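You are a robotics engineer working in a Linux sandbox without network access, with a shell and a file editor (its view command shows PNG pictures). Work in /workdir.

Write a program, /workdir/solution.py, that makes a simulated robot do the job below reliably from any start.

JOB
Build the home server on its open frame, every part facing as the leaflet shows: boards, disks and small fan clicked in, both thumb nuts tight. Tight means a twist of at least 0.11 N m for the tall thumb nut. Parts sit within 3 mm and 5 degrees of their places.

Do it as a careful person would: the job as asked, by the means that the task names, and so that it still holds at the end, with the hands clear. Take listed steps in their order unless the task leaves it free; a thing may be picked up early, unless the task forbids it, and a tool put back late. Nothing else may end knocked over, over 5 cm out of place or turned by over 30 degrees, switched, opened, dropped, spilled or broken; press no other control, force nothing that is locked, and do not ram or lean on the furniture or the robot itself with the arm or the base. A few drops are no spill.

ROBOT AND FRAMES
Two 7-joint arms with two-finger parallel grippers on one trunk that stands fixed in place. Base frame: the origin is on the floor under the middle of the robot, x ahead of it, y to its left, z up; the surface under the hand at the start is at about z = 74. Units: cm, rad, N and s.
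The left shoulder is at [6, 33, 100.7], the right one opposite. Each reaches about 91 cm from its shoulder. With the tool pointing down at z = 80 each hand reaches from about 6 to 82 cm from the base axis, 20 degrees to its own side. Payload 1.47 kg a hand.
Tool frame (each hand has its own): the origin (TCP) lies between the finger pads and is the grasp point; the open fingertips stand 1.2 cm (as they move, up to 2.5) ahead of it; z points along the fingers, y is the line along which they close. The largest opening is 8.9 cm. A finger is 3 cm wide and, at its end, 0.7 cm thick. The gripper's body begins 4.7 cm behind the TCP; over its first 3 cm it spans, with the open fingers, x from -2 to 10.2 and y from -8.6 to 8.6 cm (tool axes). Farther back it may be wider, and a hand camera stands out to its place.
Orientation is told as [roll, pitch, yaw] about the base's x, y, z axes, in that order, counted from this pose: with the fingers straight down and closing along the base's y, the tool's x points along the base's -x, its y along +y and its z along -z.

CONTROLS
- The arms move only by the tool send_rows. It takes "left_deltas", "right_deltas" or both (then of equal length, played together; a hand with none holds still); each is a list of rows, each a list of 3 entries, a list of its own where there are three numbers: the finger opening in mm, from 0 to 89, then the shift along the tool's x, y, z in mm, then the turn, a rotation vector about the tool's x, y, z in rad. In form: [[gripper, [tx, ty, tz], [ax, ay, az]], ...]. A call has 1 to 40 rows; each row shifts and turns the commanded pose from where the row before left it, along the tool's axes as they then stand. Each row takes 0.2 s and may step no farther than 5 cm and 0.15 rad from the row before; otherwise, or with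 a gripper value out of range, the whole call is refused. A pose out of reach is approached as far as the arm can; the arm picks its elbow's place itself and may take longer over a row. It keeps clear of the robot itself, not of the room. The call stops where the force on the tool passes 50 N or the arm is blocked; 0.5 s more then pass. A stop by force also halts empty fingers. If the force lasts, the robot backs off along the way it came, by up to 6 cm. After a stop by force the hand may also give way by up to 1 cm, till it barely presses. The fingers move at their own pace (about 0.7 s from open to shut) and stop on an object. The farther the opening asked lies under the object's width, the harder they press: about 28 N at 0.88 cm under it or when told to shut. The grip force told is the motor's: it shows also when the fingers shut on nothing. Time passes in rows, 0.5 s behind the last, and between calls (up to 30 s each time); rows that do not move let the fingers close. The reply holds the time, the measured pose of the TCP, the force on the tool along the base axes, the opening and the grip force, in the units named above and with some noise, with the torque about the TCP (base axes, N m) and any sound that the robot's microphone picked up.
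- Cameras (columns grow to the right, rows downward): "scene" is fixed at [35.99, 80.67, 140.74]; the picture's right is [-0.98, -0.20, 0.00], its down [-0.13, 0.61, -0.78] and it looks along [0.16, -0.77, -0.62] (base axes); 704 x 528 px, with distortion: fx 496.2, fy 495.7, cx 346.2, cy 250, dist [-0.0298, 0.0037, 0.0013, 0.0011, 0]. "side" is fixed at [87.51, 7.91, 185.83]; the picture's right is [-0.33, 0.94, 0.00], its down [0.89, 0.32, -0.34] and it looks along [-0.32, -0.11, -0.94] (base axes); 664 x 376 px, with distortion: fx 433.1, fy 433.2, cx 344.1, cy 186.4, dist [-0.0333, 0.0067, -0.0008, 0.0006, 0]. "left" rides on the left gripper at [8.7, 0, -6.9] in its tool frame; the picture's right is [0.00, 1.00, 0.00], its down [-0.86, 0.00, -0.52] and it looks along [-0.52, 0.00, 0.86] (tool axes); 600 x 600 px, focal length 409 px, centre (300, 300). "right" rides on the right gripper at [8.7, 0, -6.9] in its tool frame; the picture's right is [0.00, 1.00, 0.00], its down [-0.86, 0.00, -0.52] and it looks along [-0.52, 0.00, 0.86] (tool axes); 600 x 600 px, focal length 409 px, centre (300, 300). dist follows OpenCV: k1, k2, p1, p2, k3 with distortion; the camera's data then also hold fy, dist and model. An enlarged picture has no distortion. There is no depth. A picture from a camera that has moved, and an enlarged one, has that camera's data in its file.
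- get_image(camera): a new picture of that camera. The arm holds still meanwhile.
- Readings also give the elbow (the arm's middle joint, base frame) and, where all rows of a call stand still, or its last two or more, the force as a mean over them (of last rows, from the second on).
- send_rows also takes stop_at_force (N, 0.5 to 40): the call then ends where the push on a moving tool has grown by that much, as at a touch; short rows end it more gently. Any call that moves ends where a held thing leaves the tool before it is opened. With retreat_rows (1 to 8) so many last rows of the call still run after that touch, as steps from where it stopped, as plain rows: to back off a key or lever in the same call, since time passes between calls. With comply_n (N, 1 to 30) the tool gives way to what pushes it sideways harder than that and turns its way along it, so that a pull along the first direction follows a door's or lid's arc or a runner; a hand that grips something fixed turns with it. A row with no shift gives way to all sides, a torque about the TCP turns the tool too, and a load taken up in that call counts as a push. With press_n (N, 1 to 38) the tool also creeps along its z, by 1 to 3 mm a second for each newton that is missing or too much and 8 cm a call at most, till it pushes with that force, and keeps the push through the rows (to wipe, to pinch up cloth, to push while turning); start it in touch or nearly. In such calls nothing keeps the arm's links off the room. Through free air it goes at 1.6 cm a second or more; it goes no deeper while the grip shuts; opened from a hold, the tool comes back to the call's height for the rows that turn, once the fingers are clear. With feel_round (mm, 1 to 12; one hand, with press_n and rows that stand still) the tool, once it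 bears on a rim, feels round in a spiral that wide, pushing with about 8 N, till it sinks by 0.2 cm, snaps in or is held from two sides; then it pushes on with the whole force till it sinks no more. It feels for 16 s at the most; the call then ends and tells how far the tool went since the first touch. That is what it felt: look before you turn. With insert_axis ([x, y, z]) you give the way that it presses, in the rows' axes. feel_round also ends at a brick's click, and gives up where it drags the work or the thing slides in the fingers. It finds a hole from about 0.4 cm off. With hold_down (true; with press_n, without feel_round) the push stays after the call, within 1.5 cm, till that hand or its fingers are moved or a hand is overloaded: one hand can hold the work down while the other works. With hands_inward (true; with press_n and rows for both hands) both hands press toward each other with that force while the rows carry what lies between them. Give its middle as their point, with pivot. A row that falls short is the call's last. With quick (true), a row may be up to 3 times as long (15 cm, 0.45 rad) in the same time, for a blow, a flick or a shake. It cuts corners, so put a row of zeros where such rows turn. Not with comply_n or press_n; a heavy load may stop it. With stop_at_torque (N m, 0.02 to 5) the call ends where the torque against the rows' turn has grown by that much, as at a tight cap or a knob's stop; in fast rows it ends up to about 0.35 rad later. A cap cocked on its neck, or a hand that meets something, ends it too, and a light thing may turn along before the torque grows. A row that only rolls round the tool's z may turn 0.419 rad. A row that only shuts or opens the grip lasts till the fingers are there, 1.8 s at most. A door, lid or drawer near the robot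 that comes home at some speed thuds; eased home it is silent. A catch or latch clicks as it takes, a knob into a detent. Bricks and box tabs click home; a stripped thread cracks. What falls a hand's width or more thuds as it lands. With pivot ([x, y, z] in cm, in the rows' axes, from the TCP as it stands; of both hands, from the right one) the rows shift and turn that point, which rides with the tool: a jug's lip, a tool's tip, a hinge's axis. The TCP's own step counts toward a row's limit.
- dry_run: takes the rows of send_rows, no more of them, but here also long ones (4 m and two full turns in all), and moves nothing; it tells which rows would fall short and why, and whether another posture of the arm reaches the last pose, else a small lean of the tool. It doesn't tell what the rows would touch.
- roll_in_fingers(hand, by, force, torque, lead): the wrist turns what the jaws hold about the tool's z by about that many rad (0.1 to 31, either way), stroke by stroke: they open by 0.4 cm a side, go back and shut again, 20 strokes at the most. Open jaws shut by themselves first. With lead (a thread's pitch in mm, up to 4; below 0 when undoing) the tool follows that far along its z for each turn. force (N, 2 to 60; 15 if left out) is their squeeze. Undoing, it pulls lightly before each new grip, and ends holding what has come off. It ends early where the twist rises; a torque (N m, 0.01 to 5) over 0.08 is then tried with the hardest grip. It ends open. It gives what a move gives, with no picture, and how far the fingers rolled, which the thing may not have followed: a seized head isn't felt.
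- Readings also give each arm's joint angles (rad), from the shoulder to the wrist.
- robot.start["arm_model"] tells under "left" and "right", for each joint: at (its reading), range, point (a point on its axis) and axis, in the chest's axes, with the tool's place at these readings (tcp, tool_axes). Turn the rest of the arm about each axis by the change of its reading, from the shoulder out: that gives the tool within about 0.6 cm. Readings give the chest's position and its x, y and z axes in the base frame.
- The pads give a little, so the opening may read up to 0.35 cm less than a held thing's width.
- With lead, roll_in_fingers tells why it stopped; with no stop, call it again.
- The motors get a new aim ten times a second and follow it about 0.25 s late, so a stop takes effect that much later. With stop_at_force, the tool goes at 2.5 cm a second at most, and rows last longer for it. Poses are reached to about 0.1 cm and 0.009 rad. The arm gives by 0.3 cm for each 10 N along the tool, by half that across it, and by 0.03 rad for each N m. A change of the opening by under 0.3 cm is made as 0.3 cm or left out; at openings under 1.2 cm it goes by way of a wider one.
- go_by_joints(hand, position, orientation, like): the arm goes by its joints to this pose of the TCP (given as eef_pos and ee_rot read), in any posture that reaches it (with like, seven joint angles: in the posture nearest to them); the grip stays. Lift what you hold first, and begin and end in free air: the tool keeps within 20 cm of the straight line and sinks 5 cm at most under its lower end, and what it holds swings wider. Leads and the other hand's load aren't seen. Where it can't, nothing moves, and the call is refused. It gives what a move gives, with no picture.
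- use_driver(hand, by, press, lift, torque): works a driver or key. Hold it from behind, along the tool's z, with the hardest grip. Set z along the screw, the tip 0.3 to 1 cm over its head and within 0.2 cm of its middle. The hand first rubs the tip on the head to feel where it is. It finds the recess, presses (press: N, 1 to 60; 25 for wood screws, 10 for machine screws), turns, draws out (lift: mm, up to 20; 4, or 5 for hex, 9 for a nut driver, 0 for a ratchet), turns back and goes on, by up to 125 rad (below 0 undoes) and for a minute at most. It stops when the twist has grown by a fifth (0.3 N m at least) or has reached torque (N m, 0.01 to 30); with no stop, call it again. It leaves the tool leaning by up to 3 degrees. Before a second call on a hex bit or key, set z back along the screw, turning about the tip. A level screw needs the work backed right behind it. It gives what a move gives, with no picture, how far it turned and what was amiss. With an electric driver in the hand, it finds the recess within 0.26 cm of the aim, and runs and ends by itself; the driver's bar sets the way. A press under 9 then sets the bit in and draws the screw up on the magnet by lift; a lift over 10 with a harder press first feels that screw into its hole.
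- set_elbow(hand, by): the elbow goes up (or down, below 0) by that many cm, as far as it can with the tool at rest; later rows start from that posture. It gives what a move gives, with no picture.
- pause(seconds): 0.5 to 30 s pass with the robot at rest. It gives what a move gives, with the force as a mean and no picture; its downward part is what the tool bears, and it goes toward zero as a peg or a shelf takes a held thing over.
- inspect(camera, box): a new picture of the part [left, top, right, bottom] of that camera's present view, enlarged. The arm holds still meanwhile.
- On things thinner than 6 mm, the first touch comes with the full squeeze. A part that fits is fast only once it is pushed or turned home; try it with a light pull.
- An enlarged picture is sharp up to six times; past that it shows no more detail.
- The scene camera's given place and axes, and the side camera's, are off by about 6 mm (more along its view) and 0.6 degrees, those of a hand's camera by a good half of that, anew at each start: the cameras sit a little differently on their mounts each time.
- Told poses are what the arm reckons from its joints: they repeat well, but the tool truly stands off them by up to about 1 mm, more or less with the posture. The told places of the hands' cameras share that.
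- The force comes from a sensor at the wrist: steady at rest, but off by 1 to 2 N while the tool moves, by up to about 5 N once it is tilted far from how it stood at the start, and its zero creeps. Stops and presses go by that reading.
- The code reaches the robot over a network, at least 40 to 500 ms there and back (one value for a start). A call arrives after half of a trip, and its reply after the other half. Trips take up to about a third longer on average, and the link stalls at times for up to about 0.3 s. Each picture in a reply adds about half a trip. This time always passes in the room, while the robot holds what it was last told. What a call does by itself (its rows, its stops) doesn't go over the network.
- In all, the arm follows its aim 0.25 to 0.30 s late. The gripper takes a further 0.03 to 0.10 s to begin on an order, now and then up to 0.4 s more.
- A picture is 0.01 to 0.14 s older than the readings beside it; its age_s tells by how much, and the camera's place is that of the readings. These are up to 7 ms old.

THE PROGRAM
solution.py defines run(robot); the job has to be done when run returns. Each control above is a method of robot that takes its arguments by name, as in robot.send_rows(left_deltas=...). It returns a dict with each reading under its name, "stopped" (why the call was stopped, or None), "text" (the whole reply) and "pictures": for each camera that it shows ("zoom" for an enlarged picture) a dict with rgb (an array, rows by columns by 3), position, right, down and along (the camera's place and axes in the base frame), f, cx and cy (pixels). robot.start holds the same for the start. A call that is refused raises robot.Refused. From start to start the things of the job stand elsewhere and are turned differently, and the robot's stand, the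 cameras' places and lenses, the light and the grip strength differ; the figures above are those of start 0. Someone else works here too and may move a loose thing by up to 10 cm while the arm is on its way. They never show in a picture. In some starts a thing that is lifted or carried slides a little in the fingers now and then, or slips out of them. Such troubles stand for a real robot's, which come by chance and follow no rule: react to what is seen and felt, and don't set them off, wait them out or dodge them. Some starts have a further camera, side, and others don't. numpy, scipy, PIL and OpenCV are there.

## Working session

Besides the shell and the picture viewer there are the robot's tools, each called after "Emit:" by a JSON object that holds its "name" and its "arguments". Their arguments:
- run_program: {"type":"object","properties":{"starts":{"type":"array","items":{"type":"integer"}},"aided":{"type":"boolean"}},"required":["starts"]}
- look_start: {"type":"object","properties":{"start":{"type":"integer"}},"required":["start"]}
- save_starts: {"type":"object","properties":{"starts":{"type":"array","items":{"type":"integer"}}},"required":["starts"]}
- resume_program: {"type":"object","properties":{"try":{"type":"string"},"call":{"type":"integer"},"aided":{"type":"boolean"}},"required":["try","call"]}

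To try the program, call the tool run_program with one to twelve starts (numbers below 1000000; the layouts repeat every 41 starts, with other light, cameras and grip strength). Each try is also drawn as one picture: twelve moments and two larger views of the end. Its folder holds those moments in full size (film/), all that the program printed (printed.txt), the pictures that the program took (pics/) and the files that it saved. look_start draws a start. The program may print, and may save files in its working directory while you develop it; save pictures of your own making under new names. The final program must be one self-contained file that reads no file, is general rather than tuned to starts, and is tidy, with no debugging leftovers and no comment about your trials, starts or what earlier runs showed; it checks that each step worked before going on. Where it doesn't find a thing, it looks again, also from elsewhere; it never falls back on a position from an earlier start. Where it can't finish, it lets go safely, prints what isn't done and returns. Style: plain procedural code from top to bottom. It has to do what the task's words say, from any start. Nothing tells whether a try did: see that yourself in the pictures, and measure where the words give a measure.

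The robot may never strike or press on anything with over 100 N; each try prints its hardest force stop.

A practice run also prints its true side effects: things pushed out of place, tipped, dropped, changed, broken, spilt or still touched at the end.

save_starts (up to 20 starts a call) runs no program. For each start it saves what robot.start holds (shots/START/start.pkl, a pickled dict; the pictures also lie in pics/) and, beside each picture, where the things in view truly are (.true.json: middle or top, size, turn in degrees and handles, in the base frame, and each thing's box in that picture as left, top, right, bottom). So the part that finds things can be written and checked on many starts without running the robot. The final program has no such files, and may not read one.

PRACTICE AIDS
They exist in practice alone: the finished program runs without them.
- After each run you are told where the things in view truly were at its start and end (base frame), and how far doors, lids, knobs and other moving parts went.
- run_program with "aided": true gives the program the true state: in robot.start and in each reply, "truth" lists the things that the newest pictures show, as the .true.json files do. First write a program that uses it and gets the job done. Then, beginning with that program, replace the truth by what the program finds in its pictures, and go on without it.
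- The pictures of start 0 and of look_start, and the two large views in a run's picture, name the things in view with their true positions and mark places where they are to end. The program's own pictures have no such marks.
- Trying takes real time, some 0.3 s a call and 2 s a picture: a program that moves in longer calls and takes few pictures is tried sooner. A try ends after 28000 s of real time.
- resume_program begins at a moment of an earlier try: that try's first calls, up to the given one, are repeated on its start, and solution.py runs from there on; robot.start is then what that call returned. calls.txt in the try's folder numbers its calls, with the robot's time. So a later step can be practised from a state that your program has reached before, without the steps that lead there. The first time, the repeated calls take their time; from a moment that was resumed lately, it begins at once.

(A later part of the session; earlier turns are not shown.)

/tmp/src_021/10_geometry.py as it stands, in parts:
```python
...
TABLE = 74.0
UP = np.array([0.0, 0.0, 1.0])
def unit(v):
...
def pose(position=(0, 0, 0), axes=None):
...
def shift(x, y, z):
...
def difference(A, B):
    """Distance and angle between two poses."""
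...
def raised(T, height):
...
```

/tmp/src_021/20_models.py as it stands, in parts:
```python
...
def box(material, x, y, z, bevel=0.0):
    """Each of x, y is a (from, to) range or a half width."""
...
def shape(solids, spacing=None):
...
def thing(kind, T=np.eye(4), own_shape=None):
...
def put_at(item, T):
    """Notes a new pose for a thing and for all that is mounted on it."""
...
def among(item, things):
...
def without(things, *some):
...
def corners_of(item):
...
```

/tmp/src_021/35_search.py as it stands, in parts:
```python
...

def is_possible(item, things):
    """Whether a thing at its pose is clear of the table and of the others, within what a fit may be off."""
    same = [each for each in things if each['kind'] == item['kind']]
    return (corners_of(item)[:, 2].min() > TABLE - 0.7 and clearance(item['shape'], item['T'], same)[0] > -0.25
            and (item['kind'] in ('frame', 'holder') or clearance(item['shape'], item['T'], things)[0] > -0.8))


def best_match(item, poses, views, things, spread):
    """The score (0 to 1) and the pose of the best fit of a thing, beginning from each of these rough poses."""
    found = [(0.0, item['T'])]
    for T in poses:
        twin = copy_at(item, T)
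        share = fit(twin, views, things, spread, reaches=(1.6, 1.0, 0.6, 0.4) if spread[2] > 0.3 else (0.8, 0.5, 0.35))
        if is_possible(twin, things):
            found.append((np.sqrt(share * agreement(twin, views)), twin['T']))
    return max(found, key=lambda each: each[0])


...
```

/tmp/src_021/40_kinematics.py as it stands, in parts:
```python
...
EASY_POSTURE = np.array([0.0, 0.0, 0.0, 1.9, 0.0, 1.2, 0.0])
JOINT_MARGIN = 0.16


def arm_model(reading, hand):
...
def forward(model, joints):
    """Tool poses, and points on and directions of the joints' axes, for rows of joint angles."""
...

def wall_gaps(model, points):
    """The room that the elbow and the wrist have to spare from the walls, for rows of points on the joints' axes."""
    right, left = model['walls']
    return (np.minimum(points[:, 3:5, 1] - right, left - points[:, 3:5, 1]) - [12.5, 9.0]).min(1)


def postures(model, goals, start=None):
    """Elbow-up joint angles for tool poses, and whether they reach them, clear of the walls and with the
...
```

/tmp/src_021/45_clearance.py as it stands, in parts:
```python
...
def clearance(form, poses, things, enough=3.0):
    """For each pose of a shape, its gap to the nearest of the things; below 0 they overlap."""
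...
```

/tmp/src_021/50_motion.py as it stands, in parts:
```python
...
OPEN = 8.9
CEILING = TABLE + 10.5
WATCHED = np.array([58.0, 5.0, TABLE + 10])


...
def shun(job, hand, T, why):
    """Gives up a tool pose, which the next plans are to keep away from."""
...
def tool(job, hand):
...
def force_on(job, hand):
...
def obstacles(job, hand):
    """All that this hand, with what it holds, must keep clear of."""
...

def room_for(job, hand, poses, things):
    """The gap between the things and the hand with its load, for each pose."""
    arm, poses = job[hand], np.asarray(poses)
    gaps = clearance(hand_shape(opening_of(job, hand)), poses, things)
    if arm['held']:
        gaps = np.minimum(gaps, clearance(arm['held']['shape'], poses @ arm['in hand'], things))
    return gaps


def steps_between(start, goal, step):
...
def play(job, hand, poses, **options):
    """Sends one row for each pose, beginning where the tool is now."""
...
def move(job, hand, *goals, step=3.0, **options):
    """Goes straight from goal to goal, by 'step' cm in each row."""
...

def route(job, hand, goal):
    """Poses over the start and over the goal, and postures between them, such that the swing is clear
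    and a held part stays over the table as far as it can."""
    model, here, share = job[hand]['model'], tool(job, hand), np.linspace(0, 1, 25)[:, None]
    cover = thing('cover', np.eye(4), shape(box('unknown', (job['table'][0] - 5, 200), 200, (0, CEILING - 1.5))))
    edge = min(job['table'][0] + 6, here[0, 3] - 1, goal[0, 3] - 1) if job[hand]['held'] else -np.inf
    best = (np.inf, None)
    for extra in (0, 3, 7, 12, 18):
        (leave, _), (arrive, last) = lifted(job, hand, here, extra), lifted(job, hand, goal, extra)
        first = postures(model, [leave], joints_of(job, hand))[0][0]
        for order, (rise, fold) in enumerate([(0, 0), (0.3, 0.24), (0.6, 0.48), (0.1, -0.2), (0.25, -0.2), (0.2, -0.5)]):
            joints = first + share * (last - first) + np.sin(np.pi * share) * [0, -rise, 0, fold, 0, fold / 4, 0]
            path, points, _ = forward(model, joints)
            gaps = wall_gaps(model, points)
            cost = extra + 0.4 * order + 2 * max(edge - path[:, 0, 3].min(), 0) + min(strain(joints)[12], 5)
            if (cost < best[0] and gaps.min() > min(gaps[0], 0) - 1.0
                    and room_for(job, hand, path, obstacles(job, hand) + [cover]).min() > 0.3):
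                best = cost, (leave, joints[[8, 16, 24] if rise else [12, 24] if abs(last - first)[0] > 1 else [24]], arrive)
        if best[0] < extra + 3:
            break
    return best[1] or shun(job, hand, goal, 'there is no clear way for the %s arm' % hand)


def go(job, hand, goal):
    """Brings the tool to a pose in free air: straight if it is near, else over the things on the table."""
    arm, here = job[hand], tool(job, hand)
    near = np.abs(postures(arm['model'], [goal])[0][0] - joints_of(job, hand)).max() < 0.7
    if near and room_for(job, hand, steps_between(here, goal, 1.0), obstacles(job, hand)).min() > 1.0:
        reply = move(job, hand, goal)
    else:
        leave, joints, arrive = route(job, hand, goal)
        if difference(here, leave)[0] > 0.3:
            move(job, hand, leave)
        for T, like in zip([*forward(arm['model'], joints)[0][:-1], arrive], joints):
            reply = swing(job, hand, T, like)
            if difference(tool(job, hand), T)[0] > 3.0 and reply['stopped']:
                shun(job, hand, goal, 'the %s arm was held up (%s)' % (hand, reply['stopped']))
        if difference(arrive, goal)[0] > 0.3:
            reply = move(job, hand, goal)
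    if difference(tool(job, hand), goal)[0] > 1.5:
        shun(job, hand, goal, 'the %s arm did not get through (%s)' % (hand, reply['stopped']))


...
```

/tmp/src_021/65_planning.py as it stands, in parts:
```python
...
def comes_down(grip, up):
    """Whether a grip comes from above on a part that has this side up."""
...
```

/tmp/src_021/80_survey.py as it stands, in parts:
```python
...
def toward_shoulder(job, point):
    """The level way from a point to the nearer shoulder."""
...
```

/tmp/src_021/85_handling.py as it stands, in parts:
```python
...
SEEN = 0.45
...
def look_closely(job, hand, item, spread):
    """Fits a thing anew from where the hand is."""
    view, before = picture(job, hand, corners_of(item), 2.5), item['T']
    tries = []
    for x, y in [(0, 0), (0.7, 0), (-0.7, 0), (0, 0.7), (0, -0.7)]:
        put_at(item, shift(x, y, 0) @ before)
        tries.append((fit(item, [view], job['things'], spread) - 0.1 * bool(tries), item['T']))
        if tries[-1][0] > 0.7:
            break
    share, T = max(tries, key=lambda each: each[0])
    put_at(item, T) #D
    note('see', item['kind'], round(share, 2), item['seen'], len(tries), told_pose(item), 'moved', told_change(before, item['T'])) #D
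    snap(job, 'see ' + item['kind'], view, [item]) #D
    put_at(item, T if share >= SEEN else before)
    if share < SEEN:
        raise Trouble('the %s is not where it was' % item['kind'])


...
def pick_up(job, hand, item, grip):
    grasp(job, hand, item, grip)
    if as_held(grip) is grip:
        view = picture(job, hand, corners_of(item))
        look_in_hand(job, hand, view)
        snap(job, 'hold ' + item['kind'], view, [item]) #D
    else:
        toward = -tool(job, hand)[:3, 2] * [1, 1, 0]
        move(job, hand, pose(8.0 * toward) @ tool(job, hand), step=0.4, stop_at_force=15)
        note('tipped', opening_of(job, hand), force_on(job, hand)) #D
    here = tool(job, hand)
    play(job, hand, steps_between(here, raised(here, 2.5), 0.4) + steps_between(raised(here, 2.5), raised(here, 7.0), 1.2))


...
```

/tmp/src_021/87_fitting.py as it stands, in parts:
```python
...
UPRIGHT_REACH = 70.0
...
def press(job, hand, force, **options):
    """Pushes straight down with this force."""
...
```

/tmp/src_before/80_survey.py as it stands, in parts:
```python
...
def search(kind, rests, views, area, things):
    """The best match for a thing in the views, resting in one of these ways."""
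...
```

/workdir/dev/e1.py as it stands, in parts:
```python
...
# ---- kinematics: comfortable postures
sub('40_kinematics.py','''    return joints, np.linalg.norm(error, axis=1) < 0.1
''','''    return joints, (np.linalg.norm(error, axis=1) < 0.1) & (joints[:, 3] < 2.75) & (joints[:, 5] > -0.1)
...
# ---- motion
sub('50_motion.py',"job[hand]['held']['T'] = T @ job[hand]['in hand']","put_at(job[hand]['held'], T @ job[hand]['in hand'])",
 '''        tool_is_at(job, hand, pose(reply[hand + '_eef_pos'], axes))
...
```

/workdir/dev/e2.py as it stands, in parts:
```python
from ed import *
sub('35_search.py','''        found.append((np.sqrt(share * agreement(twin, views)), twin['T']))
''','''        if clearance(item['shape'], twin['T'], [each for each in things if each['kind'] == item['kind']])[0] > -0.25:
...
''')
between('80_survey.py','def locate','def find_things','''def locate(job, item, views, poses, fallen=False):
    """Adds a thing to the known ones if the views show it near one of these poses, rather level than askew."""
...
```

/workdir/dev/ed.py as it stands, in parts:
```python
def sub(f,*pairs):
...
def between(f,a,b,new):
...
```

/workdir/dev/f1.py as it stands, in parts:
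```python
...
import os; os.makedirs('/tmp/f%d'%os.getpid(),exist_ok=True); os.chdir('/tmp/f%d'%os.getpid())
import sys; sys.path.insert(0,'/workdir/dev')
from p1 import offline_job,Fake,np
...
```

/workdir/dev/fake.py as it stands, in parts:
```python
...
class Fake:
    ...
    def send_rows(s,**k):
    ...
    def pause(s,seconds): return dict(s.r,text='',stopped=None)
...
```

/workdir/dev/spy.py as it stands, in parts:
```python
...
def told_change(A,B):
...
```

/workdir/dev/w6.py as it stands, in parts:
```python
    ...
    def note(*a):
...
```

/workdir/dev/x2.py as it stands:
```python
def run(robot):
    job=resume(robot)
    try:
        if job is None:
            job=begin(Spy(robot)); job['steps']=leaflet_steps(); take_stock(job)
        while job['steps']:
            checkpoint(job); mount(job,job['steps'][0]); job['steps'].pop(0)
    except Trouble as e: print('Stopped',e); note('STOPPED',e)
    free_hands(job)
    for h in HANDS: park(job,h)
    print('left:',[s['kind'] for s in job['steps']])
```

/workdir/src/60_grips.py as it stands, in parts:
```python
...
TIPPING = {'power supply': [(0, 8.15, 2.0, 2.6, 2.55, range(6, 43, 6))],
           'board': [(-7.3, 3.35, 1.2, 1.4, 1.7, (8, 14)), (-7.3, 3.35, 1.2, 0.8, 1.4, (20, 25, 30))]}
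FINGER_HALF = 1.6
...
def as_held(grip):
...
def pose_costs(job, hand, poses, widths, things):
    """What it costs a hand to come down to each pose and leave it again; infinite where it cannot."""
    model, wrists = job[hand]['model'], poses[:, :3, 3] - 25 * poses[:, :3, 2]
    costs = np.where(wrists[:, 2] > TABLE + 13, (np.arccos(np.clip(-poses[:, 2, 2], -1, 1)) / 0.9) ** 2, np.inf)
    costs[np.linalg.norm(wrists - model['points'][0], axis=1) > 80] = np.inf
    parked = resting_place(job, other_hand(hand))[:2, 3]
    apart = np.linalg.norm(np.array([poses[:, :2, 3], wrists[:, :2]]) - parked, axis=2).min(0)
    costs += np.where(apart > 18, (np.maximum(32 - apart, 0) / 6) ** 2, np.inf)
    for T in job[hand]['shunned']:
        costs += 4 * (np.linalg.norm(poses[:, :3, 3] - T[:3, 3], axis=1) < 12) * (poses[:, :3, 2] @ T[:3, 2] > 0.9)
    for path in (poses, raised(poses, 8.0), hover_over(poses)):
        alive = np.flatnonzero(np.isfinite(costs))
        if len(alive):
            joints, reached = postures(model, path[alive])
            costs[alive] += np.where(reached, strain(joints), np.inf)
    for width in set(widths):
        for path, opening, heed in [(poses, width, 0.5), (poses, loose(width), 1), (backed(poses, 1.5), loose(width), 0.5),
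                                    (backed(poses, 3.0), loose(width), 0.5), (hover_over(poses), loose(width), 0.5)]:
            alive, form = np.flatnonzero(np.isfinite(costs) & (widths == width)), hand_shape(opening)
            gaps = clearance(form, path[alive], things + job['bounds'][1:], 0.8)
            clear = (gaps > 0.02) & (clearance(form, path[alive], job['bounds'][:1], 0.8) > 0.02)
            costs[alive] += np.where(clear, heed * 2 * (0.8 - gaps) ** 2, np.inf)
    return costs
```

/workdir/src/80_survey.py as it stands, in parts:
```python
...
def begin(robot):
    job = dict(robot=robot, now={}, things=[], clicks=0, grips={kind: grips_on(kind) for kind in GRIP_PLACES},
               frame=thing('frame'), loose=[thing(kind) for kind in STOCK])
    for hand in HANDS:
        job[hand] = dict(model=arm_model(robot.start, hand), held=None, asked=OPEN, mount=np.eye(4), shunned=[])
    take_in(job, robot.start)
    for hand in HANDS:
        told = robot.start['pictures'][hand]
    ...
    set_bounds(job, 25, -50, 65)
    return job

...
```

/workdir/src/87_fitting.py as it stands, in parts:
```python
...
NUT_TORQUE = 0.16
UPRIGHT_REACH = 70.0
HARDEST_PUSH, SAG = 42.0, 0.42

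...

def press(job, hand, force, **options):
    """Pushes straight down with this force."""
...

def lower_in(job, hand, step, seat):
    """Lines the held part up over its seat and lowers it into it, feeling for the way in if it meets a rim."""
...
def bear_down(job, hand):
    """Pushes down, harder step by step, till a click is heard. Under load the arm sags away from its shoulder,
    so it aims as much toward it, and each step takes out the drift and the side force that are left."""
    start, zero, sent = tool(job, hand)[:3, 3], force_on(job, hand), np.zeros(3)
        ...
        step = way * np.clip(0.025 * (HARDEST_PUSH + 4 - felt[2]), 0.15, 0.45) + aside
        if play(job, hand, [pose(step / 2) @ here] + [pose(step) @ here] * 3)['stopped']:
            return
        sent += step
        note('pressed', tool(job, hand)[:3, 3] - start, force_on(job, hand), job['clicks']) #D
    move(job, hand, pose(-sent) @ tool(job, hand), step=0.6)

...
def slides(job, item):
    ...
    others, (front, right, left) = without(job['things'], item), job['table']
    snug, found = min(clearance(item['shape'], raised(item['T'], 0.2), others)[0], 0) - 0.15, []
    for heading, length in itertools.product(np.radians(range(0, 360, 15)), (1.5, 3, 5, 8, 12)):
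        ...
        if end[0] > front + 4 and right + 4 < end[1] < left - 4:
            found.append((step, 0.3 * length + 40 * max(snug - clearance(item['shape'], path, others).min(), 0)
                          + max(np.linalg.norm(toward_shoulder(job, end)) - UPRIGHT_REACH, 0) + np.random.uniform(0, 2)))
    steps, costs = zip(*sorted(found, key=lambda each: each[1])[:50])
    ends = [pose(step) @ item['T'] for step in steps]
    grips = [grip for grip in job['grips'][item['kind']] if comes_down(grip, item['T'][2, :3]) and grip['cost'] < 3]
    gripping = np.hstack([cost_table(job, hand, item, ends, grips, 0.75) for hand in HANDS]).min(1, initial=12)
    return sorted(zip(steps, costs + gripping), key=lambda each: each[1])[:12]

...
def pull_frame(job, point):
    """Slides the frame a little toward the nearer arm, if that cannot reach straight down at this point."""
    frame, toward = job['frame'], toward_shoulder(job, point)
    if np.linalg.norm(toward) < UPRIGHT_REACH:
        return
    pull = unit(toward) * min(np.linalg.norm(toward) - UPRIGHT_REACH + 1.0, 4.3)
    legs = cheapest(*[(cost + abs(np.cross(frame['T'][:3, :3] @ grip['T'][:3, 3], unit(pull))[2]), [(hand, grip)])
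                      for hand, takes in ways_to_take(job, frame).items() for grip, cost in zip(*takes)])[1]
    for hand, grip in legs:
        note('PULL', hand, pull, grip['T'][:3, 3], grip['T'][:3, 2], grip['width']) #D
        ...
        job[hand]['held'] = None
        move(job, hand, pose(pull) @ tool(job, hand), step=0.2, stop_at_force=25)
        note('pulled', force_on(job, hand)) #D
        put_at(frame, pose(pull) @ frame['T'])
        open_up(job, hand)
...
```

```bash
cd /workdir; awk '/plan card/{p=1} /plan disk/{p=0} p' runs/019_start22/log.txt | grep -vE "found|  two|in hand|side |server |facing|see " | cut -c1-200; grep -hE "blocked|passed its limit" runs/01[6-9]*/calls.log runs/02*/calls.log | cut -c1-200 | head -20
```

```text
335 878 plan card 12.4 ('right', array([-0.5 , -0.87,  0.  ]), array([-1.05,  2.25,  2.8 ]), 5.6, array([39.4,  3.3, 78.6]), array([1., 0., 0.]))
345 898 grip card 5.6 5.6
355 913 down card (0.02 0.05 0.13 | 0.0 0.2 -0.0) [-0.4  0.5  0.9]
357 916 plan card 7.0 ('right', array([-0.5 ,  0.  , -0.87]), array([3.03, 0.  , 5.26]), 1.2, array([59.44, 24.54, 75.86]), array([ 0., -0.,  1.]))
365 932 grip card 1.24 1.2
378 950 touch (-0.10 -0.02 0.20 | -0.1 0.1 -0.0) [ 0.4 -0.4  1.2] 0
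379 951 pushed (-0.12 -0.04 0.21 | -0.2 0.4 0.0) [-1.  -2.2  8.2] 0
390 970 tip (0.08 0.00 0.12 | 0.0 -0.0 0.1) [-0.9 -0.3  1.5] [ 0.03  0.5  -0.87]
391 972 pressed [-0.09 -0.07  0.  ] [0.6 0.9 5. ] 0
392 973 pressed [-0.08 -0.07 -0.02] [-0.9 -0.5  9. ] 0
393 975 pressed [-0.08 -0.07 -0.03] [-1.   0.4 12.6] 0
394 976 pressed [-0.11 -0.09 -0.04] [-0.1  1.3 16.4] 0
395 978 pressed [-0.08 -0.09 -0.05] [-1.7 -0.4 20.7] 0
396 979 pressed [-0.08 -0.11 -0.05] [-0.7  0.7 23.3] 0
397 981 pressed [-0.08 -0.1  -0.06] [-1.1 -0.7 28. ] 0
399 985 CHECKPOINT
610 1370.0 send_rows left {'left_deltas': 4} [68.1, -1.53, 84.56] [-0.4, -0.4, 1.4] [0.08, 0.05, 0.01] 0.0 stopped in row 4 (left hand): the arm was blocked; the commanded pose is now the measured one
692 1515.4 send_rows right {'right_deltas': 4} [68.23, -1.51, 84.55] [0.2, 0.8, 2.6] [-0.17, 0.24, -0.02] 0.0 stopped in row 4 (right hand): the arm was blocked; the commanded pose is now the measured
759 1643.5 send_rows right {'right_deltas': 4} [68.09, -1.52, 84.54] [-1.1, 0.8, 4.0] [-0.15, 0.21, -0.05] 0.0 stopped in row 4 (right hand): the arm was blocked; the commanded pose is now the measure
819 1756.7 send_rows right {'right_deltas': 4} [68.08, -1.53, 84.54] [-1.2, 0.8, 3.6] [-0.22, 0.11, -0.03] 0.0 stopped in row 4 (right hand): the arm was blocked; the commanded pose is now the measure
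878 1862.6 send_rows right {'right_deltas': 4} [68.12, -1.55, 84.56] [0.3, 0.7, 1.3] [-0.11, 0.16, -0.01] 0.0 stopped in row 4 (right hand): the arm was blocked; the commanded pose is now the measured
931 1959.2 send_rows right {'right_deltas': 4} [68.13, -1.54, 84.54] [-0.9, 0.9, 2.2] [-0.15, 0.12, -0.03] 0.0 stopped in row 4 (right hand): the arm was blocked; the commanded pose is now the measure
570 1431.3 go_by_joints right {'position': [19.15, -20.9, 94.74], 'orientation': [0.0, -0.01, 0.0]} [19.47, -21.08, 94.76] [0.8, -0.4, 0.2] [0.05, 0.1, 0.01] 8.89 stopped (right hand): the arm was blo
592 1502.0 go_by_joints right {'position': [19.15, -20.9, 94.74], 'orientation': [0.0, -0.01, 0.0]} [19.67, -21.12, 95.48] [1.0, -0.2, -0.2] [0.02, 0.13, 0.01] 8.89 stopped (right hand): the arm was b
608 1553.9 go_by_joints right {'position': [38.21, -42.41, 109.9], 'orientation': [0.6, -0.17, 0.26]} [33.53, -39.26, 113.36] [-0.1, -0.3, -0.1] [0.03, 0.01, 0.03] 8.89 stopped (right hand): the arm w
609 1554.9 go_by_joints right {'position': [47.85, -47.27, 110.33], 'orientation': [-0.0, 0.16, -0.27]} [34.12, -39.29, 113.06] [0.5, -0.2, 0.2] [-0.01, 0.05, 0.06] 8.89 stopped (right hand): the arm 
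615 1570.3 go_by_joints right {'position': [19.15, -20.9, 94.74], 'orientation': [0.0, -0.01, 0.0]} [19.4, -21.2, 94.88] [0.3, -0.1, -0.4] [0.01, 0.02, 0.0] 8.89 stopped (right hand): the arm was bloc
398 982.6 send_rows right {'right_deltas': 4} [59.34, 24.6, 84.39] [-1.9, -1.4, 2.8] [-0.04, -0.07, -0.06] 0.0 stopped in row 4 (right hand): the arm was blocked; the commanded pose is now the measure
2 4.8 send_rows right {'right_deltas': 6} [39.33, -38.95, 106.5] [0.2, 0.0, 0.3] [0.0, 0.03, 0.0] 8.9 stopped in row 6 (right hand): the arm was blocked; the commanded pose is now the measured one | r
163 320.4 send_rows right {'right_deltas': 4} [70.34, 0.14, 82.06] [-1.0, 0.5, 2.2] [-0.1, 0.02, -0.06] 0.0 stopped in row 4 (right hand): the force on the tool passed its limit at 50 N (the readings 
249 493.9 send_rows left {'left_deltas': 4} [70.48, -0.23, 82.04] [-0.9, 0.5, 2.5] [-0.03, 0.07, -0.02] 0.0 stopped in row 4 (left hand): the arm was blocked; the commanded pose is now the measured on
```

```bash
cd /workdir; grep -E "^ *(154|155|156)\b" runs/022_start40/calls.txt | cut -c1-200; cat > solution.py <<'E'
import numpy as np
from scipy.spatial.transform import Rotation
def run(robot):
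    r=robot.start; h='right'
    def show(n,r): print(n,r['time'],r[h+'_eef_pos'],r[h+'_wrist_force'],r[h+'_moment'],r['stopped'],[l for l in r['text'].split('\n') if not l.startswith(('time','left','right','chest'))])
    r=robot.pause(seconds=0.5); show('start',r)
    R=Rotation.from_euler('xyz',r[h+'_ee_rot']).as_matrix()@np.diag([-1.,1,-1])
    p=np.array(r[h+'_eef_pos']); t=np.array([6,-33,0])-p*[1,1,0]; t/=np.linalg.norm(t)
    way=0.42*t-[0,0,1]; way/=np.linalg.norm(way)
    r=robot.send_rows(right_deltas=[[0,[0,0,0],[0,0,0]]]*15,press_n=38,insert_axis=list(R.T@way)); show('press',r)
    r=robot.pause(seconds=0.5); show('after',r)
    r=robot.send_rows(right_deltas=[[0,list(R.T@[0,0,5]),[0,0,0]]]*4); show('up',r)
E
```

```text
154 304.9 s send_rows
155 307.5 s send_rows
156 309.1 s send_rows
```

Emit:
{"name": "resume_program", "arguments": {"try": "022_start40", "call": 155}}

```text
start 40: the program ran to its end; ended at 316 s after 4 calls; force stops 0; side effects: none; picture: runs/023_start40/film.png
truly, at the start (base frame, cm): open computer frame middle [70.5, -0.4, 75.7], turned -89.0 degrees; processor middle [53.3, 11.4, 75.3], turned -75.0 degrees; copper cooler middle [51.8, 37.4, 75.8], turned 78.0 degrees; large case fan middle [67.8, -33.0, 78.0], turned -101.0 degrees; large case fan middle [87.5, -28.3, 78.0], turned -83.0 degrees; power supply middle [75.6, -23.4, 78.1], turned 98.0 degrees; motherboard middle [69.9, 34.0, 77.1], turned -95.0 degrees; small orange fan middle [65.4, 42.7, 74.7], turned -137.0 degrees; tall thumb nut middle [53.9, 46.9, 74.8], turned -109.0 degrees; tall thumb nut middle [46.3, -12.1, 74.8], turned 169.0 degrees; red memory stick middle [51.5, -27.2, 76.3], turned -78.0 degrees; blue disk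 middle [54.1, -39.5, 78.1], turned -78.0 degrees; red memory stick middle [52.4, -31.3, 76.3], turned -78.0 degrees; blue disk middle [55.0, -43.6, 78.1], turned -78.0 degrees; network card middle [77.9, -35.9, 74.7], turned 79.0 degrees; slotted parts holder middle [53.2, -35.4, 75.2], turned -78.0 degrees
truly, at the end (base frame, cm): open computer frame middle [70.5, -0.4, 75.7], turned -89.0 degrees; processor middle [70.5, 5.4, 76.5], turned -89.0 degrees; copper cooler middle [51.8, 37.4, 75.8], turned 78.0 degrees; large case fan middle [67.8, -33.0, 78.0], turned -101.0 degrees; large case fan middle [87.5, -28.3, 78.0], turned -83.0 degrees; power supply middle [75.6, -23.4, 78.1], turned 98.0 degrees; motherboard middle [68.3, 4.5, 77.3], turned -89.0 degrees; small orange fan middle [65.4, 42.6, 74.7], turned -137.0 degrees; tall thumb nut middle [53.9, 46.9, 74.8], turned -109.0 degrees; tall thumb nut middle [46.3, -12.1, 74.8], turned 169.0 degrees; red memory stick middle [69.5, -0.2, 77.6], turned 90.0 degrees; blue disk middle [54.1, -39.5, 78.1], turned -78.0 degrees; red memory stick middle [52.4, -31.3, 76.3], turned -78.0 degrees; blue disk middle [55.0, -43.6, 78.1], turned -78.0 degrees; network card middle [77.9, -35.9, 74.7], turned 79.0 degrees; black foam pad middle [53.3, 11.4, 74.5], turned -75.0 degrees
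start 308.7 [70.43, -0.14, 82.17] [-0.3, 0.5, 0.4] [-0.09, -0.06, -0.05] None []
press 313.1 [70.27, -0.36, 82.07] [-1.2, -0.1, 2.8] [-0.12, 0.01, -0.06] stopped in row 15 (right hand): the arm was blocked; the commanded pose is now the measured one ['heard: snap', 'stops so far: 1', 'stopped in row 15 (right hand): the arm was blocked; the commanded pose is now the measured one']
after 314.4 [70.33, -0.33, 82.09] [-0.8, 0.4, 2.6] [-0.12, -0.02, -0.06] None ['stops so far: 1']
up 315.9 [70.25, -0.36, 83.95] [0.0, 0.7, 0.1] [-0.11, -0.03, -0.06] None ['stops so far: 1']
```

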